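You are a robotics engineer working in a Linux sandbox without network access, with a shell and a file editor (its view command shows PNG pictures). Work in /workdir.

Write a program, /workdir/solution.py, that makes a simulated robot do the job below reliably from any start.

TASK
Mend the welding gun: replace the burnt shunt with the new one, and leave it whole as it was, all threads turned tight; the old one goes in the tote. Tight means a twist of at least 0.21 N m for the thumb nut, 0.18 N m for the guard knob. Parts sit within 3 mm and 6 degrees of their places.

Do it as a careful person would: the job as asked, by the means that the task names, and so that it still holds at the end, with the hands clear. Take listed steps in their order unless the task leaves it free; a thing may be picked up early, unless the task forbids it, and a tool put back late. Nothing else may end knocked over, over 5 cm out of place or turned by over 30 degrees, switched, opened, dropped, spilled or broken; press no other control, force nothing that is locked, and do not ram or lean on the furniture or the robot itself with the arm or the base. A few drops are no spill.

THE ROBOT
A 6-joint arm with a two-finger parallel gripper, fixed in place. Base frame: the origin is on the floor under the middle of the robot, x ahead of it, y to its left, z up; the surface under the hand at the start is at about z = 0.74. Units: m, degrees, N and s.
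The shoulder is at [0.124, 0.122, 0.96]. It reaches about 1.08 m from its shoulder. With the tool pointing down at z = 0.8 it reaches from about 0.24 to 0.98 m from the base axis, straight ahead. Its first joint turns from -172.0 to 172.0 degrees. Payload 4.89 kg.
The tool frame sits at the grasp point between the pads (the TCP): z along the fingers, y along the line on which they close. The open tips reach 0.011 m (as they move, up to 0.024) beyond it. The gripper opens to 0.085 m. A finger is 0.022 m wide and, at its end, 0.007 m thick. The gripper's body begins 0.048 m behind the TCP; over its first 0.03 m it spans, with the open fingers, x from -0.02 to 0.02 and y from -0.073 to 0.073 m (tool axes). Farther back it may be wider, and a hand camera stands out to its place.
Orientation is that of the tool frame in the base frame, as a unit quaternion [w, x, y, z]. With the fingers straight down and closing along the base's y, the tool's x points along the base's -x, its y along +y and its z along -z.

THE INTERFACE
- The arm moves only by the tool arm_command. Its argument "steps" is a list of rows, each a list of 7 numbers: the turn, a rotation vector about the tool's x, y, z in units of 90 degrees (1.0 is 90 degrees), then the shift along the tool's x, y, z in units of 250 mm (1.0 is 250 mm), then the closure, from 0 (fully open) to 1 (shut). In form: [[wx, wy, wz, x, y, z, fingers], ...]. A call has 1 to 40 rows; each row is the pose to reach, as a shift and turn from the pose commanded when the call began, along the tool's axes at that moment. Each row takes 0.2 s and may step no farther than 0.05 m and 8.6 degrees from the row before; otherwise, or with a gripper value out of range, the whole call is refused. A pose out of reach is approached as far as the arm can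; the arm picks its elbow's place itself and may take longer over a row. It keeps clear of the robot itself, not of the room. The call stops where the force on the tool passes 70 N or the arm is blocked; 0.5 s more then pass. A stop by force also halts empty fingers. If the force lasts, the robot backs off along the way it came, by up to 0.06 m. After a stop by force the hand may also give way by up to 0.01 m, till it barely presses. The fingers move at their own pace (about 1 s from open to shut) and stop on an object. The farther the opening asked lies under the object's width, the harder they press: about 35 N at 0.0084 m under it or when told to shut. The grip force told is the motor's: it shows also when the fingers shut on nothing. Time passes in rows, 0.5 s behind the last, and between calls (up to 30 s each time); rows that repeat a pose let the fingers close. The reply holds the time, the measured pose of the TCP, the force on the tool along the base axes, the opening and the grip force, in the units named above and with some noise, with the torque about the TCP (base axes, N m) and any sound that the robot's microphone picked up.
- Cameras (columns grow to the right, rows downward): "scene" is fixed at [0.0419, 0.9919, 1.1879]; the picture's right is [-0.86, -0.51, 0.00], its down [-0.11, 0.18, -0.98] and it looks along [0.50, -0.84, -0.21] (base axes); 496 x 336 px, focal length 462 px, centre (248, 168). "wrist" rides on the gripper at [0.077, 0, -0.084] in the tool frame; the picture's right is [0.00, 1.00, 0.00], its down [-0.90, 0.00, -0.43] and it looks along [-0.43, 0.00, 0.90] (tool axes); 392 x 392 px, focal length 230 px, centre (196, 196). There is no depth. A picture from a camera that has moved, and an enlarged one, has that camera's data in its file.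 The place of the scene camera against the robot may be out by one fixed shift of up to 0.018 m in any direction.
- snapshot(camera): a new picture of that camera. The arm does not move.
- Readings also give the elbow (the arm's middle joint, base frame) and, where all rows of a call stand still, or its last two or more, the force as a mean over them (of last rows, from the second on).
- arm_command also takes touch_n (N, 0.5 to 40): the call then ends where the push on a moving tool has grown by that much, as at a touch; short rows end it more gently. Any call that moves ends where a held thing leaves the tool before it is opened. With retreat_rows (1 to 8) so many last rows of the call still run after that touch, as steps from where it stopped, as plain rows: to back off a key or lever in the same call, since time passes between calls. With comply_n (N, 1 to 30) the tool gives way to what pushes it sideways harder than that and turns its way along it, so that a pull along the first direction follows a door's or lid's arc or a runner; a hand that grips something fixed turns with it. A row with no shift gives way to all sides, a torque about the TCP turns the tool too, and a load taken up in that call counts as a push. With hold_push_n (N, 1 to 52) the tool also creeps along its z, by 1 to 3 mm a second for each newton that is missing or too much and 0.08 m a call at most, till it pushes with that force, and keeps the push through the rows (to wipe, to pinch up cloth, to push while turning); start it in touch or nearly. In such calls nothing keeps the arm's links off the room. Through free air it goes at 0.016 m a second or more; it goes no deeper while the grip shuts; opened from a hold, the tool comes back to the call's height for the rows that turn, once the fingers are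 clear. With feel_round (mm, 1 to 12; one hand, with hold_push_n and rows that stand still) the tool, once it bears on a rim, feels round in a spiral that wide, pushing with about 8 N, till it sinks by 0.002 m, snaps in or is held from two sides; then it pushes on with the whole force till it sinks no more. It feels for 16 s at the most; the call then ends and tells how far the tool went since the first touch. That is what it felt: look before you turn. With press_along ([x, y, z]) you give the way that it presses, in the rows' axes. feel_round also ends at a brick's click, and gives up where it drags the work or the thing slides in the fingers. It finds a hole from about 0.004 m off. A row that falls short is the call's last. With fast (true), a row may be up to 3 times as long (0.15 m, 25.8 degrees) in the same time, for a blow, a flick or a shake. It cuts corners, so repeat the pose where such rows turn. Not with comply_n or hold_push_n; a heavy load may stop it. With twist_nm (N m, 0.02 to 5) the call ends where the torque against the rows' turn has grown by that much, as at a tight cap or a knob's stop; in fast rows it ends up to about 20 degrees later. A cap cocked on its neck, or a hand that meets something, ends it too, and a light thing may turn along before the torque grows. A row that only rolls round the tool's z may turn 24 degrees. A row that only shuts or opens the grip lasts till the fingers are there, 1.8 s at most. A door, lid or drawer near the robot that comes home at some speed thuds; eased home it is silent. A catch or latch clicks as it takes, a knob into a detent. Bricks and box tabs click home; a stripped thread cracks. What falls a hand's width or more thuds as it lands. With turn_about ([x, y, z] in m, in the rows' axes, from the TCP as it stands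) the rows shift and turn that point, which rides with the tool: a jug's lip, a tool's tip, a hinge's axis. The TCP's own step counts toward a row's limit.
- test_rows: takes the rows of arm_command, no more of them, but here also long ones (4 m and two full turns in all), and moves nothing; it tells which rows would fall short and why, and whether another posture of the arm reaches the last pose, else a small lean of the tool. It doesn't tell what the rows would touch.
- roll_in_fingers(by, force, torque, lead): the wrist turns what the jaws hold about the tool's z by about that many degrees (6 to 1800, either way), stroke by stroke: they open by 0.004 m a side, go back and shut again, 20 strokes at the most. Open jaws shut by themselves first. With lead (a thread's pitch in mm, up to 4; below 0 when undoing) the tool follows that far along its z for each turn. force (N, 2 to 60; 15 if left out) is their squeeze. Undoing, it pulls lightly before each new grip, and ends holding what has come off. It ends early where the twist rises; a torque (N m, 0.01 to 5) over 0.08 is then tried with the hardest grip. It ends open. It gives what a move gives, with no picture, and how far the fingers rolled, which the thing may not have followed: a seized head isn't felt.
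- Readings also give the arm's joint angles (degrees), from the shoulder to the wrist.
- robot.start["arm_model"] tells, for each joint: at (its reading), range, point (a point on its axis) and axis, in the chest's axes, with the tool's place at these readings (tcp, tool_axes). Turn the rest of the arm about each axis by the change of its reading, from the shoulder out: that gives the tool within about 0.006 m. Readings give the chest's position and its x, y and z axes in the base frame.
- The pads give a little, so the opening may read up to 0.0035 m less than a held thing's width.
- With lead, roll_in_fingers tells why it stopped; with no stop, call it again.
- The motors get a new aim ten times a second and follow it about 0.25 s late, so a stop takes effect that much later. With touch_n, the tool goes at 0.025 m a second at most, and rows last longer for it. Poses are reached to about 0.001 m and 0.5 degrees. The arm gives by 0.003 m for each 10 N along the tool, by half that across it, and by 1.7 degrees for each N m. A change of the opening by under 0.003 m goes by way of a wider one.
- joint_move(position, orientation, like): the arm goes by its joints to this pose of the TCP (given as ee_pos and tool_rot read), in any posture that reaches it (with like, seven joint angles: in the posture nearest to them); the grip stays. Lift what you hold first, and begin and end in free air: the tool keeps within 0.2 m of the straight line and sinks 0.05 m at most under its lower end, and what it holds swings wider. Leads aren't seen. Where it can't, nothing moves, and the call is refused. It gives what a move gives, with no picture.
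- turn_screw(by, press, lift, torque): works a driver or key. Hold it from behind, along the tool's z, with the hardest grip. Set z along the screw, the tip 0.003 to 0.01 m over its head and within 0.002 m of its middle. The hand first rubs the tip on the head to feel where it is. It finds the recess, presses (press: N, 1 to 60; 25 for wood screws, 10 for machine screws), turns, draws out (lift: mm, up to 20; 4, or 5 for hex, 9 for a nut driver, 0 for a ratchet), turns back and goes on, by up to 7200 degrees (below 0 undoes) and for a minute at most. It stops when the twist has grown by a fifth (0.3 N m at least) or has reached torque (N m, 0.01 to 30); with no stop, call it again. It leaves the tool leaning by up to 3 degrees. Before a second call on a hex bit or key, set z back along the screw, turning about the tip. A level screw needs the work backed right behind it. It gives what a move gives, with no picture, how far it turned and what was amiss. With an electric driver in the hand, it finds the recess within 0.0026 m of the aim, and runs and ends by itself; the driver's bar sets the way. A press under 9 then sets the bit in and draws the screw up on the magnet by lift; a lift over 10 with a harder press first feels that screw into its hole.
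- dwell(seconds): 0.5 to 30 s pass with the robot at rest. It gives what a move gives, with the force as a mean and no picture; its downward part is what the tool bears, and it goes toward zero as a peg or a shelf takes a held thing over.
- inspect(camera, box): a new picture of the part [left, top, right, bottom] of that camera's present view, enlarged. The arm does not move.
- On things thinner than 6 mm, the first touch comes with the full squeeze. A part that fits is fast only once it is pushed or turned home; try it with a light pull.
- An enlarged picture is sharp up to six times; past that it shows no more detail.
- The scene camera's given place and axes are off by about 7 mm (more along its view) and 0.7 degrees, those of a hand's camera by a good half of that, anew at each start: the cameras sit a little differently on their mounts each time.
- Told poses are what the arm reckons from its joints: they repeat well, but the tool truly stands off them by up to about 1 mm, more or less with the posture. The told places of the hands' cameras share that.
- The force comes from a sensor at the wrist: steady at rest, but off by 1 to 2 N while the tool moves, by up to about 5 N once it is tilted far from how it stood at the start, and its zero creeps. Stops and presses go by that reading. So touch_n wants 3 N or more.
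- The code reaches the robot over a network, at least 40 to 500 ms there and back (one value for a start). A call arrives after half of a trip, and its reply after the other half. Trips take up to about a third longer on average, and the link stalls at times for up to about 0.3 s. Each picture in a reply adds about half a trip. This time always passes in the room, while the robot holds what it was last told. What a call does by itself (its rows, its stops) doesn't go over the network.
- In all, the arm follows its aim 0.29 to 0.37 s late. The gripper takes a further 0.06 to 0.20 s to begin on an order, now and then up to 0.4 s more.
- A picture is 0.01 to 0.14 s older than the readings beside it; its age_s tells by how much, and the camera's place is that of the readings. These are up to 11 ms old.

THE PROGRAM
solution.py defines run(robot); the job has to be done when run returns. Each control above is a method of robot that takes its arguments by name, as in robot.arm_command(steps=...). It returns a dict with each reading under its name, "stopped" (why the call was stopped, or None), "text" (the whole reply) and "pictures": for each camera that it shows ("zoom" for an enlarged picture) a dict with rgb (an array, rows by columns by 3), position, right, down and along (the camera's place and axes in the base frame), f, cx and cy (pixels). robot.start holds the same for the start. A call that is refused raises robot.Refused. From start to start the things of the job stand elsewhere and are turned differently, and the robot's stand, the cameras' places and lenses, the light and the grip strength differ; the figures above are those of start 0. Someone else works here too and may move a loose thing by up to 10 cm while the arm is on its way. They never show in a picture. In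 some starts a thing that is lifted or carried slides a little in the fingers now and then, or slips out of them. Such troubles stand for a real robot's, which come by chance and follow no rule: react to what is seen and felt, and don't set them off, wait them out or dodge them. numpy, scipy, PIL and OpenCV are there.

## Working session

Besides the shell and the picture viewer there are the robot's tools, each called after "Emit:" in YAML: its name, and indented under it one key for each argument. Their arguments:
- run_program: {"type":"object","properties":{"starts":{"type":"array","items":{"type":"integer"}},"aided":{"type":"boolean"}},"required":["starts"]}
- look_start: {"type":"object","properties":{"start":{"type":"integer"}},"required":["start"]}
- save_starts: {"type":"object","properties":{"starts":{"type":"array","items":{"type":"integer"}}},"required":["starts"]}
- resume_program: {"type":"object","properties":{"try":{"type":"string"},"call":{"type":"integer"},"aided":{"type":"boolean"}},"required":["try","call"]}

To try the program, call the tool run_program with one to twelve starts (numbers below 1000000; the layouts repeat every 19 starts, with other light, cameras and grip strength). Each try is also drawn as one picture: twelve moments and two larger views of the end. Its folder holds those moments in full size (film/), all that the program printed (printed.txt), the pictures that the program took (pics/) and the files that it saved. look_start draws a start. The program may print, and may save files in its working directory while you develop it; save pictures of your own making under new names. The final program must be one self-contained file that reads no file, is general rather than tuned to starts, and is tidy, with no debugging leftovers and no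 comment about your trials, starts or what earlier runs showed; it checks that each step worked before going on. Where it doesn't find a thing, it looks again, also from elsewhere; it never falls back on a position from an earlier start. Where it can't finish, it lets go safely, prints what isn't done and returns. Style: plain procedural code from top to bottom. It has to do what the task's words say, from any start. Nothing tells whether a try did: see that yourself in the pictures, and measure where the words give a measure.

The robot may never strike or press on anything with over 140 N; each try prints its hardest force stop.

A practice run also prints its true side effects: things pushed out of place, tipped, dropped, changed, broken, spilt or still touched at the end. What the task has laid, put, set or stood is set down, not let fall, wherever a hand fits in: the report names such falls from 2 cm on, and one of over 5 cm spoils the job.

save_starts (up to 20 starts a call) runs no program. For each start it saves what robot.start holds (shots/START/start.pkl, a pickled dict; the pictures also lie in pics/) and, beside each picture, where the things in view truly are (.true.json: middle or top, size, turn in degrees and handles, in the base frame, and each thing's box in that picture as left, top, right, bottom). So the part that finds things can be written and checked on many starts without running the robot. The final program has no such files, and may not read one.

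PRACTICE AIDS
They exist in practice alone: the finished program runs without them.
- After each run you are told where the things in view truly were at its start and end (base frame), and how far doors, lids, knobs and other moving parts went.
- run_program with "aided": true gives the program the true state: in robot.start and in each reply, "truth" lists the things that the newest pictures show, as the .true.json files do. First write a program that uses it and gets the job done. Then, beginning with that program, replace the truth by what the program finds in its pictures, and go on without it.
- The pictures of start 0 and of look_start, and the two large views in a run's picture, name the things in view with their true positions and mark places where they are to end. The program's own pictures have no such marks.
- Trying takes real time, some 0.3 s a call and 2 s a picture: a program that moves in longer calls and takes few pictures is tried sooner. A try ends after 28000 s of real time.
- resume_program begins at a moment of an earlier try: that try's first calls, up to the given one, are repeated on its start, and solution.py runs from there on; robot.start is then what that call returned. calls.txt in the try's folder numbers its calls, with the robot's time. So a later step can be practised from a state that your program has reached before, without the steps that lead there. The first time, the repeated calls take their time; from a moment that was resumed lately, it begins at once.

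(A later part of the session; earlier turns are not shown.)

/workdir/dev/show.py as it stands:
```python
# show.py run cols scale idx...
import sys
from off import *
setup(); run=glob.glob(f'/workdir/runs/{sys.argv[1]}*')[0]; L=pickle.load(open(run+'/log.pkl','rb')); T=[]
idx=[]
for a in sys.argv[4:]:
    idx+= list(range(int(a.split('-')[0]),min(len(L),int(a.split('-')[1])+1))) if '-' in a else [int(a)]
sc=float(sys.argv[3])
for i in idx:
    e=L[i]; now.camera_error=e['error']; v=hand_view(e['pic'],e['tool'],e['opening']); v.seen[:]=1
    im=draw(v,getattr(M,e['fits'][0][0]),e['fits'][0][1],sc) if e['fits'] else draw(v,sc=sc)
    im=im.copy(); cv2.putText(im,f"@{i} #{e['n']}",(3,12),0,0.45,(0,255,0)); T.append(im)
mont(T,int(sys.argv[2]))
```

Emit:
run_program:
  starts: [19,20,21,22,23,24,25,26,27,28,29,30]
  aided: true

```text
start 19: the program ran to its end; ended at 4270 s after 2170 calls; force stops 0; side effects: none; picture: runs/036_start19/film.png
truly, at the start (base frame, m): new shunt middle [0.738, 0.238, 0.761], turned 24.0 degrees; shunt guard middle [0.61, 0.0, 0.844], turned -90.0 degrees; guard knob middle [0.61, -0.052, 0.872], turned -90.0 degrees; tote top [0.665, -0.395, 0.744], turned -85.0 degrees
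truly, at the end (base frame, m): new shunt middle [0.738, 0.238, 0.761], turned 24.0 degrees; pressure washer middle [0.439, -0.001, 0.745], turned -145.0 degrees; pressure washer middle [0.675, 0.0, 0.821], turned -90.0 degrees; shunt guard middle [0.54, 0.319, 0.756], turned -90.0 degrees; thumb nut middle [0.419, 0.12, 0.749], turned -24.0 degrees; thumb nut middle [0.675, 0.0, 0.835], turned -90.0 degrees; guard knob middle [0.347, 0.088, 0.756], turned -161.0 degrees; burnt shunt middle [0.61, 0.0, 0.831], turned -90.0 degrees; tote top [0.665, -0.395, 0.744], turned -85.0 degrees
Trying again: the front nut slipped out of the fingers.
Trying again: the front nut slipped out of the fingers.
DROP front washer at [-0.265 -0.166  0.094] tilt 70
RESULT ok front washer dt 69 true tilt 1
DROP knob at [-0.273  0.097  0.097] tilt 87
Trying again: the knob is not found standing level.
Trying again: the fingers shut to 0 mm, which is not the knob.
Trying again: the fingers shut to 0 mm, which is not the knob.
RESULT FAIL knob the fingers shut to 0 mm, which is not the knob
natural the guard slipped out of the fingers
RESULT ok guard dt 71 true tilt 0
DROP front nut at [-0.051 -0.013  0.105] tilt 0
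RESULT ok front nut dt 247 true tilt 0
DROP front nut at [-0.189 -0.061  0.08 ] tilt 72
Trying again: the front nut is not found standing level.
Trying again: the front nut is not found standing level.
Trying again: the front nut slipped out of the fingers.
RESULT FAIL front nut the front nut is not found standing level

start 20: the program ran to its end; ended at 3178 s after 1661 calls; force stops 0; side effects: none; picture: runs/036_start20/film.png
truly, at the start (base frame, m): new shunt middle [0.158, 0.688, 0.761], turned -37.0 degrees; shunt guard middle [0.431, 0.502, 0.844], turned -45.0 degrees; guard knob middle [0.468, 0.465, 0.872], turned -45.0 degrees; tote top [0.741, 0.276, 0.744], turned -13.0 degrees
truly, at the end (base frame, m): new shunt middle [0.41, 0.525, 0.796], turned 133.0 degrees; pressure washer middle [0.385, 0.155, 0.755], turned 128.0 degrees; pressure washer middle [0.477, 0.548, 0.821], turned -45.0 degrees; shunt guard middle [0.141, 0.411, 0.756], turned -45.0 degrees; thumb nut middle [0.382, 0.283, 0.749], turned -33.0 degrees; thumb nut middle [0.477, 0.548, 0.835], turned -45.0 degrees; guard knob middle [0.479, 0.352, 0.761], turned -138.0 degrees; burnt shunt middle [0.431, 0.502, 0.831], turned -45.0 degrees; tote top [0.741, 0.276, 0.744], turned -13.0 degrees
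DROP new shunt at [ 0.002 -0.006  0.151] tilt 0
Trying again: the new shunt is not found standing level.
Trying again: the new shunt is not found standing level.
Trying again: the new shunt is not found standing level.
RESULT FAIL new shunt the new shunt is not found standing level
DROP knob at [-0.012 -0.056  0.151] tilt 0
Trying again: the hand met something on its way.
Trying again: the hand met something on its way.
Trying again: the hand met something on its way.
RESULT FAIL knob the hand met something on its way
DROP guard at [-0.047  0.025  0.15 ] tilt 0
RESULT ok guard dt 182 true tilt 0
natural the front nut slipped out of the fingers
RESULT ok front nut dt 250 true tilt 0
DROP front washer at [-0.288 -0.238  0.07 ] tilt 71
Trying again: the front washer is not found standing level.
Trying again: the front washer is not found standing level.
Trying again: the front washer is not found standing level.
RESULT FAIL front washer the front washer is not found standing level

start 21: the program did not end by itself; ended at 1941 s after 1018 calls; force stops 0; side effects: none; picture: runs/036_start21/film.png
truly, at the start (base frame, m): new shunt middle [0.273, 0.724, 0.761], turned 18.0 degrees; shunt guard middle [0.467, 0.467, 0.844], turned -45.0 degrees; guard knob middle [0.503, 0.43, 0.872], turned -45.0 degrees; burnt shunt middle [0.467, 0.467, 0.831], turned -45.0 degrees; tote top [0.82, 0.239, 0.744], turned -59.0 degrees
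truly, at the end (base frame, m): new shunt middle [0.273, 0.724, 0.761], turned 18.0 degrees; pressure washer middle [0.347, 0.347, 0.745], turned -63.0 degrees; pressure washer middle [0.513, 0.513, 0.821], turned -45.0 degrees; shunt guard middle [0.106, 0.446, 0.756], turned 135.0 degrees; thumb nut middle [0.417, 0.248, 0.749], turned -123.0 degrees; thumb nut middle [0.513, 0.513, 0.835], turned -45.0 degrees; guard knob middle [0.259, 0.196, 0.756], turned 178.0 degrees; burnt shunt middle [0.467, 0.467, 0.831], turned -45.0 degrees; tote top [0.82, 0.239, 0.744], turned -59.0 degrees
DROP guard at [-0.114  0.073  0.152] tilt 0
Trying again: the guard is not found standing level.
Trying again: the guard slipped out of the fingers.
RESULT ok guard dt 497 true tilt 0
DROP knob at [-0.202 -0.097  0.093] tilt 83
Trying again: the knob is not found standing level.
Trying again: the fingers shut to 0 mm, which is not the knob.
Trying again: the fingers shut to 0 mm, which is not the knob.
RESULT FAIL knob the fingers shut to 0 mm, which is not the knob
DROP front washer at [-0.276 -0.108  0.104] tilt 77
RESULT ok front washer dt 57 true tilt 180
DROP front nut at [-0.246  0.04   0.067] tilt 72

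start 22: the program ran to its end; ended at 2629 s after 1259 calls; force stops 0; side effects: none; picture: runs/036_start22/film.png
truly, at the start (base frame, m): new shunt middle [0.683, 0.112, 0.761], turned -92.0 degrees; shunt guard middle [0.66, -0.15, 0.844], turned -90.0 degrees; guard knob middle [0.66, -0.202, 0.872], turned -90.0 degrees; tote top [0.788, -0.469, 0.744], turned -119.0 degrees
truly, at the end (base frame, m): new shunt middle [0.406, -0.222, 0.756], turned -95.0 degrees; pressure washer middle [0.489, -0.17, 0.745], turned -96.0 degrees; pressure washer middle [0.725, -0.15, 0.821], turned -90.0 degrees; shunt guard middle [0.39, -0.011, 0.756], turned -90.0 degrees; thumb nut middle [0.468, -0.391, 0.749], turned -72.0 degrees; thumb nut middle [0.725, -0.15, 0.835], turned -90.0 degrees; guard knob middle [0.501, -0.349, 0.756], turned 168.0 degrees; burnt shunt middle [0.66, -0.15, 0.831], turned -90.0 degrees; tote top [0.788, -0.469, 0.744], turned -119.0 degrees
DROP knob at [-0.187 -0.179  0.091] tilt 82
Trying again: the knob is not found standing level.
Trying again: the knob is not found standing level.
Trying again: the knob is not found standing level.
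RESULT FAIL knob the knob is not found standing level
DROP front washer at [-0.213 -0.136  0.074] tilt 73
RESULT ok front washer dt 331 true tilt 0
DROP new shunt at [-0.245  0.039  0.09 ] tilt 89
Trying again: the new shunt is not found standing level.
Trying again: the new shunt is not found standing level.
Trying again: the new shunt is not found standing level.
RESULT FAIL new shunt the new shunt is not found standing level

start 23: the program ran to its end; ended at 2444 s after 1300 calls; force stops 0; side effects: none; picture: runs/036_start23/film.png
truly, at the start (base frame, m): new shunt middle [0.522, 0.317, 0.761], turned 86.0 degrees; shunt guard middle [0.61, 0.1, 0.844], turned -90.0 degrees; guard knob middle [0.61, 0.048, 0.872], turned -90.0 degrees; burnt shunt middle [0.61, 0.1, 0.831], turned -90.0 degrees
truly, at the end (base frame, m): new shunt middle [0.522, 0.317, 0.761], turned 86.0 degrees; pressure washer middle [0.36, 0.1, 0.745], turned -166.0 degrees; shunt guard middle [0.48, -0.22, 0.756], turned -90.0 degrees; thumb nut middle [0.509, 0.11, 0.759], turned -72.0 degrees; thumb nut middle [0.675, 0.1, 0.835], turned -90.0 degrees; guard knob middle [0.45, 0.055, 0.756], turned -145.0 degrees; burnt shunt middle [0.61, 0.1, 0.831], turned -90.0 degrees; tote top [0.683, -0.28, 0.744], turned -99.0 degrees
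DROP guard at [-0.223 -0.197  0.15 ] tilt 58
RESULT ok guard dt 171 true tilt 0
DROP knob at [-0.253 -0.1    0.086] tilt 85
Trying again: the knob is not found standing level.
Trying again: the fingers shut to 0 mm, which is not the knob.
Trying again: the fingers shut to 0 mm, which is not the knob.
RESULT FAIL knob the fingers shut to 0 mm, which is not the knob
DROP guard at [-0.069 -0.168  0.15 ] tilt 0
RESULT ok guard dt 191 true tilt 0
DROP front nut at [-0.042 -0.015  0.106] tilt 0
Trying again: the hand met something on its way.
Trying again: the hand met something on its way.
Trying again: the hand met something on its way.
RESULT FAIL front nut the hand met something on its way
Trying again: the fingers met something beside the front washer.
DROP front washer at [-0.102 -0.001  0.105] tilt 0
RESULT ok front washer dt 125 true tilt 0
DROP front washer at [-0.296  0.182  0.072] tilt 74
RESULT ok front washer dt 72 true tilt 180

start 24: the program ran to its end; ended at 2388 s after 1554 calls; force stops 0; side effects: wg knob on the floor; picture: runs/036_start24/film.png
truly, at the start (base frame, m): new shunt middle [0.175, 0.524, 0.761], turned -166.0 degrees; shunt guard middle [0.361, 0.573, 0.844], turned -45.0 degrees; guard knob middle [0.397, 0.536, 0.872], turned -45.0 degrees; burnt shunt middle [0.361, 0.573, 0.831], turned -45.0 degrees; tote top [0.675, 0.415, 0.744], turned -18.0 degrees
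truly, at the end (base frame, m): new shunt middle [0.381, 0.196, 0.756], turned 132.0 degrees; pressure washer middle [0.288, 0.36, 0.745], turned -61.0 degrees; pressure washer middle [0.407, 0.619, 0.821], turned -45.0 degrees; shunt guard middle [0.127, 0.792, 0.756], turned -45.0 degrees; thumb nut middle [0.537, 0.297, 0.749], turned -63.0 degrees; thumb nut middle [0.407, 0.619, 0.835], turned -45.0 degrees; burnt shunt middle [0.361, 0.573, 0.831], turned -45.0 degrees; tote top [0.675, 0.415, 0.744], turned -18.0 degrees
DROP knob at [-0.065 -0.102  0.151] tilt 0
Trying again: the knob is not found standing level.
Trying again: the knob is not found standing level.
Trying again: the knob is not found standing level.
RESULT FAIL knob the knob is not found standing level
DROP new shunt at [-0.08   0.047  0.151] tilt 0
RESULT ok new shunt dt 162 true tilt 0
Trying again: the new shunt slipped out of the fingers.
Trying again: the new shunt is not found standing level.
Trying again: the new shunt is not found standing level.
RESULT FAIL new shunt the new shunt is not found standing level
Trying again: the guard is not where it was.
Trying again: the guard is not found standing level.
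Trying again: the guard is not found standing level.
RESULT FAIL guard the guard is not found standing level

start 25: the program ran to its end; ended at 2699 s after 1314 calls; force stops 0; side effects: none; picture: runs/036_start25/film.png
truly, at the start (base frame, m): new shunt middle [0.645, 0.183, 0.761], turned -89.0 degrees; shunt guard middle [0.61, -0.05, 0.844], turned -90.0 degrees; guard knob middle [0.61, -0.102, 0.872], turned -90.0 degrees; burnt shunt middle [0.61, -0.05, 0.831], turned -90.0 degrees; tote top [0.808, -0.295, 0.744], turned -119.0 degrees; leaflet middle [0.868, 0.06, 0.873], turned -96.0 degrees
truly, at the end (base frame, m): new shunt middle [0.404, -0.313, 0.756], turned 71.0 degrees; pressure washer middle [0.44, -0.05, 0.745], turned -108.0 degrees; pressure washer middle [0.675, -0.05, 0.821], turned -90.0 degrees; shunt guard middle [0.445, 0.236, 0.756], turned 60.0 degrees; thumb nut middle [0.42, 0.071, 0.749], turned -72.0 degrees; thumb nut middle [0.675, -0.05, 0.835], turned -90.0 degrees; guard knob middle [0.359, -0.156, 0.751], turned -52.0 degrees; burnt shunt middle [0.61, -0.05, 0.831], turned -90.0 degrees; tote top [0.808, -0.295, 0.744], turned -119.0 degrees; leaflet middle [0.868, 0.06, 0.873], turned -96.0 degrees; tote middle [0.808, -0.295, 0.757], turned -119.0 degrees
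DROP knob at [-0.238  0.081  0.073] tilt 86
RESULT ok knob dt 79 true tilt 0
DROP new shunt at [-0.211 -0.212  0.084] tilt 79
Trying again: the fingers met something beside the new shunt.
Trying again: the new shunt is not found standing level.
Trying again: the new shunt is not found standing level.
RESULT FAIL new shunt the new shunt is not found standing level
DROP knob at [-0.267 -0.043  0.075] tilt 82
Trying again: the knob is not found standing level.
Trying again: the knob is not found standing level.
Trying again: the knob is not found standing level.
RESULT FAIL knob the knob is not found standing level

start 26: the program ran to its end; ended at 4271 s after 2265 calls; force stops 0; side effects: none; picture: runs/036_start26/film.png
truly, at the start (base frame, m): new shunt middle [0.302, 0.771, 0.761], turned 26.0 degrees; shunt guard middle [0.537, 0.537, 0.844], turned -45.0 degrees; guard knob middle [0.574, 0.501, 0.872], turned -45.0 degrees; burnt shunt middle [0.537, 0.537, 0.831], turned -45.0 degrees; tote top [0.93, 0.418, 0.744], turned -31.0 degrees
truly, at the end (base frame, m): 
DROP knob at [-0.26  -0.175  0.087] tilt 77
Trying again: the fingers shut to 0 mm, which is not the knob.
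Trying again: the fingers shut to 0 mm, which is not the knob.
Trying again: the fingers shut to 0 mm, which is not the knob.
RESULT FAIL knob the fingers shut to 0 mm, which is not the knob
DROP front nut at [-0.045  0.006  0.106] tilt 0
RESULT ok front nut dt 62 true tilt 0
DROP front washer at [-0.221 -0.203  0.11 ] tilt 87
RESULT ok front washer dt 69 true tilt 180
DROP front washer at [-0.104 -0.009  0.105] tilt 0
RESULT ok front washer dt 66 true tilt 0
DROP front washer at [-0.078 -0.003  0.105] tilt 0
RESULT ok front washer dt 56 true tilt 0
DROP new shunt at [-0.243 -0.189  0.104] tilt 84
RESULT ok new shunt dt 76 true tilt 0
Trying again: the new shunt slipped out of the fingers.
DROP guard at [-0.043  0.022  0.15 ] tilt 0
RESULT ok guard dt 164 true tilt 0
DROP front nut at [-0.135 -0.064  0.104] tilt 0
RESULT ok front nut dt 322 true tilt 179
RESULT upside-down nut: the front nut does not go onto its stud
Trying again: the front nut is not where it was.
Trying again: the front nut is not found standing level.
Trying again: the front nut is not found standing level.
RESULT FAIL front nut the front nut is not found standing level

start 27: the program ran to its end; ended at 3078 s after 1447 calls; force stops 0; side effects: none; picture: runs/036_start27/film.png
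truly, at the start (base frame, m): new shunt middle [0.308, 0.809, 0.761], turned -101.0 degrees; shunt guard middle [0.396, 0.537, 0.844], turned -45.0 degrees; guard knob middle [0.433, 0.501, 0.872], turned -45.0 degrees; burnt shunt middle [0.396, 0.537, 0.831], turned -45.0 degrees; tote top [0.772, 0.354, 0.744], turned -74.0 degrees
truly, at the end (base frame, m): pressure washer middle [0.276, 0.417, 0.745], turned -61.0 degrees; pressure washer middle [0.442, 0.583, 0.821], turned -45.0 degrees; shunt guard middle [0.573, 0.262, 0.756], turned -45.0 degrees; thumb nut middle [0.36, 0.333, 0.749], turned -84.0 degrees; thumb nut middle [0.442, 0.583, 0.835], turned -45.0 degrees; burnt shunt middle [0.396, 0.537, 0.831], turned -45.0 degrees; tote top [0.772, 0.354, 0.744], turned -74.0 degrees; tote middle [0.772, 0.354, 0.757], turned -74.0 degrees
DROP front nut at [-0.128 -0.072  0.106] tilt 0
Trying again: the front nut is not found standing level.
Trying again: the front nut is not found standing level.
Trying again: the front nut is not found standing level.
RESULT FAIL front nut the front nut is not found standing level

start 28: the program ran to its end; ended at 2523 s after 1386 calls; force stops 0; side effects: none; picture: runs/036_start28/film.png
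truly, at the start (base frame, m): new shunt middle [0.406, 0.82, 0.761], turned -10.0 degrees; pressure washer middle [0.456, 0.456, 0.821], turned -45.0 degrees; pressure washer middle [0.548, 0.548, 0.821], turned -45.0 degrees; shunt guard middle [0.502, 0.502, 0.844], turned -45.0 degrees; guard knob middle [0.539, 0.465, 0.872], turned -45.0 degrees; burnt shunt middle [0.502, 0.502, 0.831], turned -45.0 degrees; tote top [0.807, 0.333, 0.744], turned -63.0 degrees
truly, at the end (base frame, m): new shunt middle [0.521, 0.181, 0.756], turned -34.0 degrees; pressure washer middle [0.382, 0.381, 0.745], turned -63.0 degrees; pressure washer middle [0.548, 0.548, 0.821], turned -45.0 degrees; shunt guard middle [0.213, 0.41, 0.756], turned -44.0 degrees; thumb nut middle [0.548, 0.548, 0.835], turned -45.0 degrees; guard knob middle [0.402, 0.274, 0.751], turned -116.0 degrees; burnt shunt middle [0.502, 0.502, 0.831], turned -45.0 degrees; tote top [0.807, 0.333, 0.744], turned -63.0 degrees
DROP front nut at [-0.271 -0.084  0.161] tilt 87
RESULT ok front nut dt 177 true tilt 1
DROP guard at [-0.26   0.1    0.153] tilt 60
RESULT ok guard dt 69 true tilt 0
DROP knob at [-0.26  -0.063  0.098] tilt 77
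Trying again: the knob is not found standing level.
Trying again: the knob is not found standing level.
Trying again: the knob is not found standing level.
RESULT FAIL knob the knob is not found standing level
DROP new shunt at [-0.248 -0.179  0.089] tilt 85
Trying again: the new shunt is not found standing level.
Trying again: the new shunt is not found standing level.
Trying again: the new shunt is not found standing level.
RESULT FAIL new shunt the new shunt is not found standing level

start 29: the program did not end by itself; ended at 1458 s after 879 calls; force stops 0; side effects: none; picture: runs/036_start29/film.png
truly, at the start (base frame, m): new shunt middle [0.715, -0.283, 0.761], turned 69.0 degrees; shunt guard middle [0.502, -0.502, 0.844], turned -135.0 degrees; guard knob middle [0.465, -0.539, 0.872], turned -135.0 degrees; burnt shunt middle [0.502, -0.502, 0.831], turned -135.0 degrees; tote top [0.294, -0.848, 0.744], turned -161.0 degrees
truly, at the end (base frame, m): new shunt middle [0.715, -0.283, 0.761], turned 69.0 degrees; pressure washer middle [0.381, -0.382, 0.745], turned -151.0 degrees; pressure washer middle [0.548, -0.548, 0.821], turned -135.0 degrees; shunt guard middle [0.41, -0.213, 0.756], turned -135.0 degrees; thumb nut middle [0.197, -0.538, 0.749], turned -117.0 degrees; thumb nut middle [0.548, -0.548, 0.835], turned -135.0 degrees; guard knob middle [0.319, -0.51, 0.756], turned 123.0 degrees; burnt shunt middle [0.502, -0.502, 0.831], turned -135.0 degrees; tote top [0.294, -0.848, 0.744], turned -161.0 degrees; tote middle [0.294, -0.848, 0.757], turned -161.0 degrees
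DROP knob at [-0.243 -0.045  0.1  ] tilt 73
Trying again: the knob is not found standing level.
Trying again: the knob is not found standing level.
Trying again: the knob is not found standing level.

start 30: the program ran to its end; ended at 3230 s after 1635 calls; force stops 0; side effects: wg guard on the floor; picture: runs/036_start30/film.png
truly, at the start (base frame, m): new shunt middle [0.095, 0.628, 0.761], turned 164.0 degrees; pressure washer middle [0.35, 0.562, 0.821], turned -45.0 degrees; pressure washer middle [0.442, 0.654, 0.821], turned -45.0 degrees; shunt guard middle [0.396, 0.608, 0.844], turned -45.0 degrees; guard knob middle [0.433, 0.571, 0.872], turned -45.0 degrees; burnt shunt middle [0.396, 0.608, 0.831], turned -45.0 degrees; tote top [0.716, 0.461, 0.744], turned -19.0 degrees; tote middle [0.716, 0.461, 0.757], turned -19.0 degrees
truly, at the end (base frame, m): new shunt middle [0.095, 0.628, 0.761], turned 164.0 degrees; pressure washer middle [0.276, 0.488, 0.745], turned -61.0 degrees; pressure washer middle [0.442, 0.654, 0.821], turned -45.0 degrees; thumb nut middle [0.192, 0.404, 0.749], turned -101.0 degrees; thumb nut middle [0.442, 0.654, 0.835], turned -45.0 degrees; guard knob middle [0.152, 0.658, 0.751], turned -43.0 degrees; burnt shunt middle [0.396, 0.608, 0.831], turned -45.0 degrees; tote top [0.716, 0.461, 0.744], turned -19.0 degrees; leaflet middle [0.689, 0.831, 0.873], turned -46.0 degrees; tote middle [0.716, 0.461, 0.757], turned -19.0 degrees
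DROP front nut at [-0.264 -0.018  0.083] tilt 72
RESULT ok front nut dt 269 true tilt 1
DROP guard at [-0.072 -0.181  0.15 ] tilt 0
RESULT ok guard dt 206 true tilt 0
DROP guard at [-0.004 -0.01   0.15 ] tilt 0
RESULT ok guard dt 308 true tilt 0
DROP guard at [-0.026 -0.065  0.15 ] tilt 0
Trying again: the guard slipped out of the fingers.
RESULT ok guard dt 190 true tilt 0
DROP guard at [-0.23  -0.286  0.156] tilt 67
Trying again: the guard is not found standing level.
Trying again: the guard is not found standing level.
Trying again: the guard is not found standing level.
RESULT FAIL guard the guard is not found standing level
DROP knob at [-0.211  0.114  0.093] tilt 73
Trying again: the knob is not found standing level.
Trying again: the knob is not found standing level.
Trying again: the knob is not found standing level.
RESULT FAIL knob the knob is not found standing level
```

```bash
cd /workdir/runs; for s in 19 22; do echo "== $s"; grep -v "^   #" 036_start$s/log.txt | grep -v "^   @.*NONE\|STATE\|CAL\|^Done" | sed -n '12,200p' | cut -c1-250 | head -90; done
```

```text
== 19
   EXAM front nut @37 0.54 ([0.114, -0.041, 0.012], [65.0, 0.0, 89.0]) 
   EXAM front nut @40 0.41 ([-0.096, 0.041, 0.024], [83.0, 0.0, 89.0]) 
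   EXAM front nut @43 0.51 ([-0.073, -0.018, 0.109], [82.0, 0.0, 88.0]) 
   LOCATE front nut ([-0.272, 0.253, 0.007], [4.0, 0.0, -153.0]) TRUE [] t 513.9
   FETCH front nut merit 0.0079 ease 0.0092 tcp [-0.272, 0.253, 0.022] h 117 up [0.0, 0.0, -1.0] w 0.0474 awk 10 stance up [0.0, 0.0, -1.0]
Trying again: the front nut slipped out of the fingers.
   POINTS front nut [[-0.3, 0.206, 0.005], [0.082, -0.04, 0.1], [-0.08, 0.005, 0.055]] TRUE [([-0.299, 0.214, 0.009], -30, 0)]
   @54 front nut OK r0.025 free=True score0.98 sup1.00 vis1.00 merit1.98 next0.00 at[0.3107, 0.2123, 0.7368] h179.9 tl0.5 err([-0.3, -0.7, -3.2], 29.9, 0)
   LOCATE front nut ([-0.299, 0.213, 0.009], [0.0, 0.0, 180.0]) TRUE [([-0.299, 0.214, 0.009], -30, 0)] t 596.1
   @59 front nut OK r0.012 free=False score0.98 sup0.97 vis1.00 merit1.95 next0.00 at[0.3099, 0.2125, 0.74] h179.9 tl0.0 err([-1.1, -0.5, 0.0], 29.9, 0)
   @64 front washer OK r0.012 free=False score0.87 sup0.97 vis1.00 merit1.84 next1.14 at[0.5445, -0.0011, 0.816] h179.9 tl0.0 err([-0.5, -1.1, 0.0], -0.1, 0)
   @69 front washer OK r0.012 free=False score0.94 sup1.00 vis1.00 merit1.94 next0.74 at[0.4394, -0.0014, 0.74] h179.7 tl0.0 err([-0.6, -1.4, 0.0], 18.7, 0)
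DROP front washer at [-0.265 -0.166  0.094] tilt 70
   POINTS front washer [[-0.257, -0.139, 0.015], [-0.167, 0.02, 0.005], [-0.149, -0.004, 0.005]] TRUE [([-0.273, -0.146, 0.005], -102, 0)]
   @74 front washer OK r0.025 free=True score0.94 sup0.99 vis1.00 merit1.93 next0.00 at[0.3365, -0.148, 0.739] h179.9 tl1.5 err([-0.5, -1.0, -1.0], -78.1, 0)
   LOCATE front washer ([-0.273, -0.147, 0.005], [0.0, 0.0, -180.0]) TRUE [([-0.273, -0.146, 0.005], -102, 0)] t 797.9
   @79 front washer OK r0.012 free=False score0.95 sup1.00 vis1.00 merit1.95 next1.00 at[0.336, -0.1477, 0.74] h179.9 tl0.0 err([-1.0, -0.7, 0.0], -78.1, 0)
RESULT ok front washer dt 69 true tilt 1
   @84 knob OK r0.012 free=False score0.86 sup0.99 vis1.00 merit1.84 next0.00 at[0.4176, -0.1212, 0.74] h-179.9 tl0.0 err([-0.4, -1.2, 0.0], -38.9, 0)
DROP knob at [-0.273  0.097  0.097] tilt 87
   POINTS knob [[-0.186, -0.096, 0.005], [-0.168, -0.12, 0.005], [-0.262, 0.087, 0.005]] TRUE [([-0.263, 0.089, 0.016], -71, 90)]
   EXAM knob @94 0.08 ([-0.17, -0.113, 0.014], [80.0, 0.0, 92.0]) 
   EXAM knob @97 0.07 ([-0.16, -0.117, 0.01], [97.0, 0.0, -89.0]) 
   EXAM knob @100 0.83 ([-0.263, 0.088, 0.013], [94.0, -0.0, 21.0]) 
   EXAM knob @103 0.82 ([-0.263, 0.088, 0.014], [94.0, 0.0, 18.0]) 
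   EXAM knob @106 0.07 ([-0.171, -0.114, 0.014], [79.0, 0.0, 91.0]) 
   LOCATE knob None TRUE [([-0.263, 0.089, 0.016], -71, 90)] t 1038.9
Trying again: the knob is not found standing level.
   POINTS knob [[-0.186, -0.096, 0.005], [-0.168, -0.12, 0.005], [0.048, 0.012, 0.14]] TRUE [([-0.263, 0.089, 0.016], -71, 90)]
   @143 knob OK r0.025 free=True score0.67 sup1.00 vis1.00 merit1.67 next1.45 at[0.6622, 0.0004, 0.8586] h179.9 tl0.6 err([315.2, -87.6, 125.6], 70.9, 90)
   LOCATE knob ([0.052, 0.002, 0.13], [0.0, 0.0, -180.0]) TRUE [([-0.263, 0.089, 0.016], -71, 90)] t 1212.4
Trying again: the fingers shut to 0 mm, which is not the knob.
   POINTS knob [[0.064, 0.148, 0.08], [0.061, 0.091, 0.09], [0.058, 0.043, 0.09]] TRUE [([-0.263, 0.089, 0.016], -71, 90)]
   @156 knob OK r0.025 free=True score0.67 sup1.00 vis1.00 merit1.67 next1.39 at[0.6624, -0.0014, 0.8588] h179.9 tl1.1 err([315.4, -89.4, 125.8], 70.9, 90)
   LOCATE knob ([0.053, -0.0, 0.13], [0.0, 0.0, 180.0]) TRUE [([-0.263, 0.089, 0.016], -71, 90)] t 1275.5
Trying again: the fingers shut to 0 mm, which is not the knob.
   POINTS knob [[0.064, 0.147, 0.085], [0.064, 0.09, 0.09], [0.055, 0.048, 0.145]] TRUE [([-0.263, 0.089, 0.016], -71, 90)]
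   @169 knob OK r0.025 free=True score0.67 sup1.00 vis1.00 merit1.67 next1.20 at[0.6622, -0.0019, 0.8587] h179.9 tl0.9 err([315.2, -89.9, 125.7], 70.9, 90)
   LOCATE knob ([0.052, -0.001, 0.13], [0.0, 0.0, 180.0]) TRUE [([-0.263, 0.089, 0.016], -71, 90)] t 1340.2
RESULT FAIL knob the fingers shut to 0 mm, which is not the knob
   @179 guard OK r0.100 free=False score0.87 sup0.95 vis0.90 merit1.91 next1.13 at[0.5392, 0.3183, 0.74] h179.6 tl0.0 err([-0.8, -0.7, 0.0], -0.4, 0)
natural the guard slipped out of the fingers
   POINTS guard [[-0.075, 0.321, 0.025], [-0.105, 0.321, 0.025], [-0.045, 0.321, 0.02]] TRUE [([-0.071, 0.321, 0.016], 0, 0)]
   SILH ([-0.075, 0.318, 0.018], [-0.0, -1.0, -1.0])
   @184 guard OK r0.025 free=True score0.97 sup1.00 vis1.00 merit1.97 next0.99 at[0.5383, 0.319, 0.7406] h179.7 tl0.4 err([-0.7, -1.0, 0.6], -0.3, 0)
   LOCATE guard ([-0.072, 0.32, 0.017], [0.0, 0.0, 180.0]) TRUE [([-0.071, 0.321, 0.016], 0, 0)] t 1453.2
   @189 guard OK r0.100 free=False score0.87 sup0.86 vis0.90 merit1.83 next1.12 at[0.5382, 0.3188, 0.74] h179.7 tl0.0 err([-0.8, -1.2, 0.0], -0.3, 0)
RESULT ok guard dt 71 true tilt 0
   @194 front nut OK r0.012 free=False score0.98 sup0.96 vis1.00 merit1.94 next0.00 at[0.4195, 0.1187, 0.74] h-179.8 tl0.0 err([-0.5, -1.3, 0.0], -17.8, 0)
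DROP front nut at [-0.051 -0.013  0.105] tilt 0
   POINTS front nut [[-0.213, 0.113, 0.01], [0.046, -0.04, 0.145], [0.094, -0.037, 0.08]] TRUE [([-0.196, 0.116, 0.012], 58, 42)]
   @199 front nut OK r0.025 free=True score0.81 sup0.81 vis1.00 merit1.62 next1.24 at[0.4003, 0.1168, 0.7381] h-178.1 tl29.0 err([-13.7, 1.8, 5.1], -56.1, 42)
   @203 front nut OK r0.025 free=True score0.64 sup1.00 vis1.00 merit1.64 next1.53 at[0.4197, 0.1135, 0.7414] h-177.0 tl42.1 err([5.7, -1.5, 8.4], -55.0, 42)
   EXAM front nut @204 1.17 ([-0.197, 0.115, 0.011], [40.0, 0.0, -97.0]) 
   EXAM front nut @207 0.66 ([0.061, -0.018, 0.125], [68.0, -0.0, 89.0]) other
   EXAM front nut @210 0.6 ([0.084, -0.015, 0.068], [67.0, 0.0, 91.0]) 
   EXAM front nut @213 0.76 ([-0.065, -0.035, 0.027], [89.0, 0.0, 94.0]) 
   EXAM front nut @216 1.11 ([-0.198, 0.116, 0.01], [6.0, 0.0, 42.0]) 
   LOCATE front nut ([-0.197, 0.115, 0.011], [40.0, 0.0, -97.0]) TRUE [([-0.196, 0.116, 0.012], 58, 42)] t 1661.6
   FETCH front nut merit 0.0075 ease 0.01 tcp [-0.197, 0.117, 0.023] h -175 up [0.0, -0.16, -0.99] w 0.0474 awk 20 stance up [0.47, 0.0, -0.88]
   POINTS front nut [[-0.185, -0.121, 0.005], [-0.2, -0.094, 0.045], [-0.219, 0.116, 0.005]] TRUE [([-0.188, -0.123, 0.009], -5, 0)]
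   @227 front nut OK r0.025 free=True score0.98 sup1.00 vis1.00 merit1.98 next0.00 at[0.4224, -0.1255, 0.737] h179.9 tl0.3 err([0.4, -1.5, -3.0], 4.9, 0)
   LOCATE front nut ([-0.187, -0.125, 0.009], [0.0, 0.0, -180.0]) TRUE [([-0.188, -0.123, 0.009], -5, 0)] t 1762.8
   @232 front nut OK r0.012 free=False score0.98 sup0.98 vis1.00 merit1.96 next0.00 at[0.4217, -0.1251, 0.74] h179.9 tl0.0 err([-0.3, -1.1, 0.0], 4.9, 0)
RESULT ok front nut dt 247 true tilt 0
   @237 front nut OK r0.012 free=False score0.98 sup0.93 vis1.00 merit1.90 next0.00 at[0.42, -0.1217, 0.74] h-180.0 tl0.0 err([-1.0, -0.7, 0.0], 18.0, 0)
DROP front nut at [-0.189 -0.061  0.08 ] tilt 72
   POINTS front nut [[-0.168, -0.091, 0.01], [-0.213, -0.121, 0.005], [0.087, -0.049, 0.09]] TRUE [([-0.17, -0.092, 0.009], -74, 180), ([0.065, 0.001, 0.095], 0, 0)]
   @242 front nut OK r0.025 free=True score0.98 sup0.85 vis1.00 merit1.83 next0.00 at[0.4391, -0.0937, 0.7319] h179.9 tl3.9 err([-0.9, -0.7, -8.1], 73.9, 180)
   @245 front nut OK r0.025 free=True score0.97 sup0.85 vis1.00 merit1.83 next0.00 at[0.4394, -0.0936, 0.732] h112.8 tl3.0 err([-0.6, -0.6, -8.0], 6.8, 180)
   EXAM front nut @247 1.2 ([-0.17, -0.093, 0.007], [4.0, 0.0, -6.0]) 
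   EXAM front nut @250 0.26 ([-0.191, -0.099, 0.025], [80.0, -0.0, 88.0]) 
   EXAM front nut @253 0.55 ([0.107, -0.047, 0.074], [63.0, 0.0, 91.0]) 
   EXAM front nut @256 1.21 ([-0.17, -0.093, 0.007], [4.0, 0.0, -152.0]) 
   EXAM front nut @259 0.83 ([-0.171, -0.099, 0.014], [6.0, 0.0, -138.0]) 
   LOCATE front nut ([-0.17, -0.093, 0.007], [4.0, 0.0, -152.0]) TRUE [([-0.17, -0.092, 0.009], -74, 180), ([0.065, 0.001, 0.095], 0, 0)] t 2004.2
   FETCH front nut merit 0.0084 ease 0.0097 tcp [-0.17, -0.093, 0.022] h 118 up [0.0, -0.0, -1.0] w 0.0474 awk 10 stance up [0.0, 0.0, -1.0]
   POINTS front nut [[-0.193, -0.123, 0.005], [-0.154, -0.081, 0.015], [-0.196, -0.093, 0.075]] TRUE [([-0.191, -0.119, 0.009], -73, 180)]
   @270 front nut OK r0.025 free=True score0.97 sup0.86 vis1.00 merit1.83 next0.00 at[0.4181, -0.1214, 0.732] h179.9 tl3.4 err([-0.9, -1.4, -8.0], 72.9, 180)
   EXAM front nut @274 1.2 ([-0.191, -0.12, 0.007], [5.0, 0.0, -13.0]) 
   EXAM front nut @277 0.19 ([-0.176, -0.103, 0.033], [75.0, 0.0, -65.0]) 
   EXAM front nut @280 0.46 ([-0.197, -0.113, 0.055], [22.0, 0.0, -24.0]) 
   EXAM front nut @283 0.82 ([-0.191, -0.115, 0.011], [48.0, 0.0, 2.0]) 
   LOCATE front nut ([-0.191, -0.12, 0.007], [5.0, 0.0, -13.0]) TRUE [([-0.191, -0.119, 0.009], -73, 180)] t 2184.1
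   FETCH front nut merit 0.0081 ease 0.0094 tcp [-0.191, -0.12, 0.022] h 77 up [0.0, 0.0, -1.0] w 0.0474 awk 10 stance up [0.0, 0.0, -1.0]
   POINTS front nut [[0.037, -0.411, 0.005], [0.142, -0.099, 0.04]] TRUE [([-0.191, -0.119, 0.009], -30, 180)]
   @296 front nut OK r0.025 free=True score0.98 sup0.85 vis1.00 merit1.83 next0.00 at[0.418, -0.1214, 0.732] h119.9 tl3.5 err([-1.0, -1.4, -8.0], -30.1, 180)
   EXAM front nut @297 0.4 ([0.016, -0.419, 0.025], [89.0, 0.0, 95.0]) 
   EXAM front nut @300 0.48 ([0.12, -0.082, 0.051], [64.0, 0.0, 93.0]) 
   EXAM front nut @303 1.2 ([-0.191, -0.121, 0.007], [4.0, 0.0, -8.0]) 
== 22
   EXAM knob @44 0.04 ([-0.202, -0.071, 0.014], [87.0, -0.0, 90.0]) 
   EXAM knob @47 0.41 ([-0.162, -0.191, 0.045], [110.0, 0.0, -9.0]) 
   EXAM knob @50 0.44 ([-0.173, -0.198, 0.013], [80.0, 0.0, 88.0]) 
   EXAM knob @53 0.03 ([-0.173, -0.13, 0.024], [78.0, 0.0, 90.0]) 
   LOCATE knob None TRUE [([-0.158, -0.199, 0.017], -102, 90)] t 735.0
Trying again: the knob is not found standing level.
   POINTS knob [[-0.165, -0.198, 0.02], [-0.189, -0.09, 0.005], [-0.162, -0.168, 0.065]] TRUE [([-0.158, -0.199, 0.017], -102, 90)]
   EXAM knob @92 0.75 ([-0.158, -0.198, 0.014], [94.0, -0.0, -12.0]) 
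   EXAM knob @95 0.04 ([-0.202, -0.071, 0.017], [94.0, 0.0, -87.0]) 
   EXAM knob @98 0.38 ([-0.163, -0.19, 0.045], [110.0, 0.0, -14.0]) 
   EXAM knob @101 0.43 ([-0.173, -0.198, 0.014], [80.0, 0.0, 88.0]) 
   EXAM knob @104 0.03 ([-0.174, -0.109, 0.029], [79.0, 0.0, 92.0]) 
   LOCATE knob None TRUE [([-0.158, -0.199, 0.017], -102, 90)] t 1027.5
Trying again: the knob is not found standing level.
   POINTS knob [[-0.165, -0.198, 0.02], [-0.189, -0.09, 0.005], [-0.162, -0.168, 0.065]] TRUE [([-0.158, -0.199, 0.017], -102, 90)]
   EXAM knob @144 0.74 ([-0.158, -0.199, 0.013], [91.0, 0.0, -11.0]) 
   EXAM knob @147 0.04 ([-0.202, -0.071, 0.014], [94.0, -0.0, -87.0]) 
   EXAM knob @150 0.38 ([-0.163, -0.19, 0.045], [110.0, 0.0, -10.0]) 
   EXAM knob @153 0.46 ([-0.173, -0.198, 0.014], [80.0, 0.0, 88.0]) 
   EXAM knob @156 0.03 ([-0.172, -0.128, 0.018], [79.0, 0.0, 89.0]) 
   LOCATE knob None TRUE [([-0.158, -0.199, 0.017], -102, 90)] t 1319.5
Trying again: the knob is not found standing level.
   POINTS knob [[-0.162, -0.201, 0.015], [-0.189, -0.09, 0.005], [-0.162, -0.171, 0.06]] TRUE [([-0.158, -0.199, 0.017], -102, 90)]
   EXAM knob @195 0.75 ([-0.158, -0.198, 0.014], [94.0, 0.0, -13.0]) 
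   EXAM knob @198 0.04 ([-0.202, -0.07, 0.02], [94.0, 0.0, -88.0]) 
   EXAM knob @201 0.46 ([-0.162, -0.192, 0.04], [60.0, 0.0, -15.0]) 
   EXAM knob @204 0.45 ([-0.173, -0.199, 0.013], [80.0, 0.0, 90.0]) 
   EXAM knob @207 0.04 ([-0.172, -0.128, 0.019], [78.0, 0.0, 90.0]) 
   LOCATE knob None TRUE [([-0.158, -0.199, 0.017], -102, 90)] t 1603.2
RESULT FAIL knob the knob is not found standing level
   @241 front washer OK r0.012 free=False score0.92 sup0.97 vis1.00 merit1.90 next1.00 at[0.4885, -0.1504, 0.7394] h179.7 tl0.0 err([-0.5, -0.4, -0.6], 18.7, 0)
DROP front washer at [-0.213 -0.136  0.074] tilt 73
   POINTS front washer [[-0.211, -0.139, 0.01], [-0.208, -0.109, 0.075], [-0.17, 0.023, 0.005]] TRUE [([-0.21, -0.146, 0.016], -98, 90)]
   EXAM front washer @251 1.29 ([-0.21, -0.146, 0.014], [89.0, 0.0, -8.0]) 
   EXAM front washer @254 0.76 ([-0.217, -0.125, 0.058], [68.0, -0.0, 167.0]) 
   EXAM front washer @257 0.63 ([-0.166, 0.031, 0.003], [3.0, 0.0, -101.0]) 
   EXAM front washer @260 1.32 ([-0.21, -0.146, 0.014], [90.0, 0.0, 172.0]) 
   EXAM front washer @263 0.63 ([-0.186, 0.018, 0.006], [73.0, 0.0, 104.0]) 
   LOCATE front washer ([-0.21, -0.146, 0.014], [90.0, 0.0, 172.0]) TRUE [([-0.21, -0.146, 0.016], -98, 90)] t 1959.3
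   FETCH front washer merit 0.0051 ease 0.0097 tcp [-0.212, -0.155, 0.025] h 82 up [0.71, 0.0, -0.71] w 0.049 awk 26 stance up [-0.59, 0.0, -0.81]
   POINTS front washer [[-0.209, -0.126, 0.005], [-0.171, -0.018, 0.005], [-0.233, -0.144, 0.005]] TRUE [([-0.17, -0.019, 0.006], 24, 0), ([0.066, 0.001, 0.082], 0, 0)]
   @275 front washer OK r0.025 free=True score0.89 sup0.88 vis1.00 merit1.77 next0.00 at[0.4884, -0.1688, 0.7385] h179.9 tl0.0 err([-0.6, 0.2, -1.5], -24.1, 0)
   LOCATE front washer ([-0.171, -0.019, 0.005], [0.0, 0.0, 180.0]) TRUE [([-0.17, -0.019, 0.006], 24, 0), ([0.066, 0.001, 0.082], 0, 0)] t 2102.8
   @280 front washer OK r0.012 free=False score0.93 sup0.95 vis1.00 merit1.89 next0.69 at[0.488, -0.1689, 0.7394] h179.9 tl0.0 err([-1.0, 0.1, -0.6], -24.1, 0)
RESULT ok front washer dt 331 true tilt 0
   @285 new shunt OK r0.100 free=False score0.97 sup0.62 vis1.00 merit1.59 next0.91 at[0.6825, 0.111, 0.7394] h-1.6 tl0.0 err([-0.5, -1.0, -0.6], 0.4, 0)
DROP new shunt at [-0.245  0.039  0.09 ] tilt 89
   POINTS new shunt [] TRUE [([-0.253, -0.072, 0.017], -5, 90)]
   LOCATE new shunt None TRUE [([-0.253, -0.072, 0.017], -5, 90)] t 2313.3
Trying again: the new shunt is not found standing level.
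   POINTS new shunt [] TRUE [([-0.253, -0.072, 0.017], -5, 90)]
   LOCATE new shunt None TRUE [([-0.253, -0.072, 0.017], -5, 90)] t 2403.1
Trying again: the new shunt is not found standing level.
   POINTS new shunt [] TRUE [([-0.253, -0.072, 0.017], -5, 90)]
   LOCATE new shunt None TRUE [([-0.253, -0.072, 0.017], -5, 90)] t 2495.6
Trying again: the new shunt is not found standing level.
   POINTS new shunt [] TRUE [([-0.253, -0.072, 0.017], -5, 90)]
   LOCATE new shunt None TRUE [([-0.253, -0.072, 0.017], -5, 90)] t 2580.2
RESULT FAIL new shunt the new shunt is not found standing level
```

```bash
cd /workdir/runs; ls 036_start21 036_start29; tail -5 036_start21/log.txt | cut -c1-250; tail -5 036_start29/log.txt | cut -c1-250; tail -5 036_start21/printed.txt; tail -5 036_start29/printed.txt; free -g; df -h /workdir | tail -1; du -sh /workdir/runs
```

```text
036_start21:
calls.txt
drops.pkl
exams.pkl
film
film.png
log.pkl
log.txt
pics
printed.txt
solution.py
state_117.pkl
state_177.pkl
state_207.pkl
state_28.pkl
state_88.pkl

036_start29:
calls.txt
drops.pkl
exams.pkl
film
film.png
log.pkl
log.txt
pics
printed.txt
solution.py
state_116.pkl
state_176.pkl
state_206.pkl
state_30.pkl
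state_90.pkl
   #1011 t1934 arm_3  p[0.3059, 0.3016, 1.0901] h-135.3 tl0.1 j7 -14.1 F[-0.75, -0.92, 1.51] Tz-0.01 o0.0467 
   #1013 t1936 arm_6  p[0.4382, 0.2812, 1.0898] h-135.3 tl0.1 j7 -24.6 F[-0.3, -1.11, 1.38] Tz0.0 o0.0467 
   #1014 t1937 arm_3  p[0.4394, 0.2821, 1.0898] h-134.8 tl0.1 j7 -25.1 F[-1.15, -0.95, 1.08] Tz0.0 o0.0467 
   #1016 t1940 arm_6  p[0.4586, 0.1479, 1.0908] h-134.8 tl0.1 j7 -43.2 F[-1.14, -1.2, 1.1] Tz0.0 o0.0467 
   #1017 t1941 arm_3  p[0.4597, 0.1477, 1.0901] h-134.8 tl0.5 j7 -43.0 F[-0.99, -0.92, 0.76] Tz0.01 o0.0467 
   #873 t1447 arm_3  p[0.431, -0.6731, 0.9599] h134.7 tl0.4 j7 -25.7 F[-1.14, -0.26, 0.04] Tz-0.01 o0.0505 
   @235 knob NONE r0.025 free=True score0.41 sup0.24 vis1.00 merit0.64 next0.64 at[0.4165, -0.6465, 0.7572] h134.9 tl3.4 err([97.5, -136.5, 22.2], -78.1, 90)
   #875 t1449 arm_4  p[0.4307, -0.6724, 1.0397] h134.7 tl0.4 j7 -25.7 F[-1.33, -0.36, 0.21] Tz-0.02 o0.0505 
   #876 t1453 arm_15  p[0.1431, -0.2436, 1.0375] h134.7 tl0.3 j7 -57.5 F[-1.52, 0.07, -0.46] Tz0.01 o0.0505 
   #877 t1454 arm_3  p[0.1424, -0.2439, 1.0395] h135.2 tl0.3 j7 -58.2 F[-0.99, -0.82, -0.17] Tz-0.01 o0.0505 
Trying again: the fingers shut to 0 mm, which is not the knob.
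RESULT FAIL knob the fingers shut to 0 mm, which is not the knob
DROP front washer at [-0.276 -0.108  0.104] tilt 77
RESULT ok front washer dt 57 true tilt 180
DROP front nut at [-0.246  0.04   0.067] tilt 72
DROP knob at [-0.243 -0.045  0.1  ] tilt 73
Trying again: the knob is not found standing level.
Trying again: the knob is not found standing level.
Trying again: the knob is not found standing level.
               total        used        free      shared  buff/cache   available
Mem:               3           0           3           0           0           3
Swap:              0           0           0
/dev/vda        252G  7.3G   74G   9% /
5.9G	/workdir/runs
```

```bash
dmesg 2>/dev/null | tail -5; cd /workdir/dev; python show.py 036_start19 4 0.8 242 247 248 249 204 205 206 227 100 101 102 143
```

```text
(no output)
```

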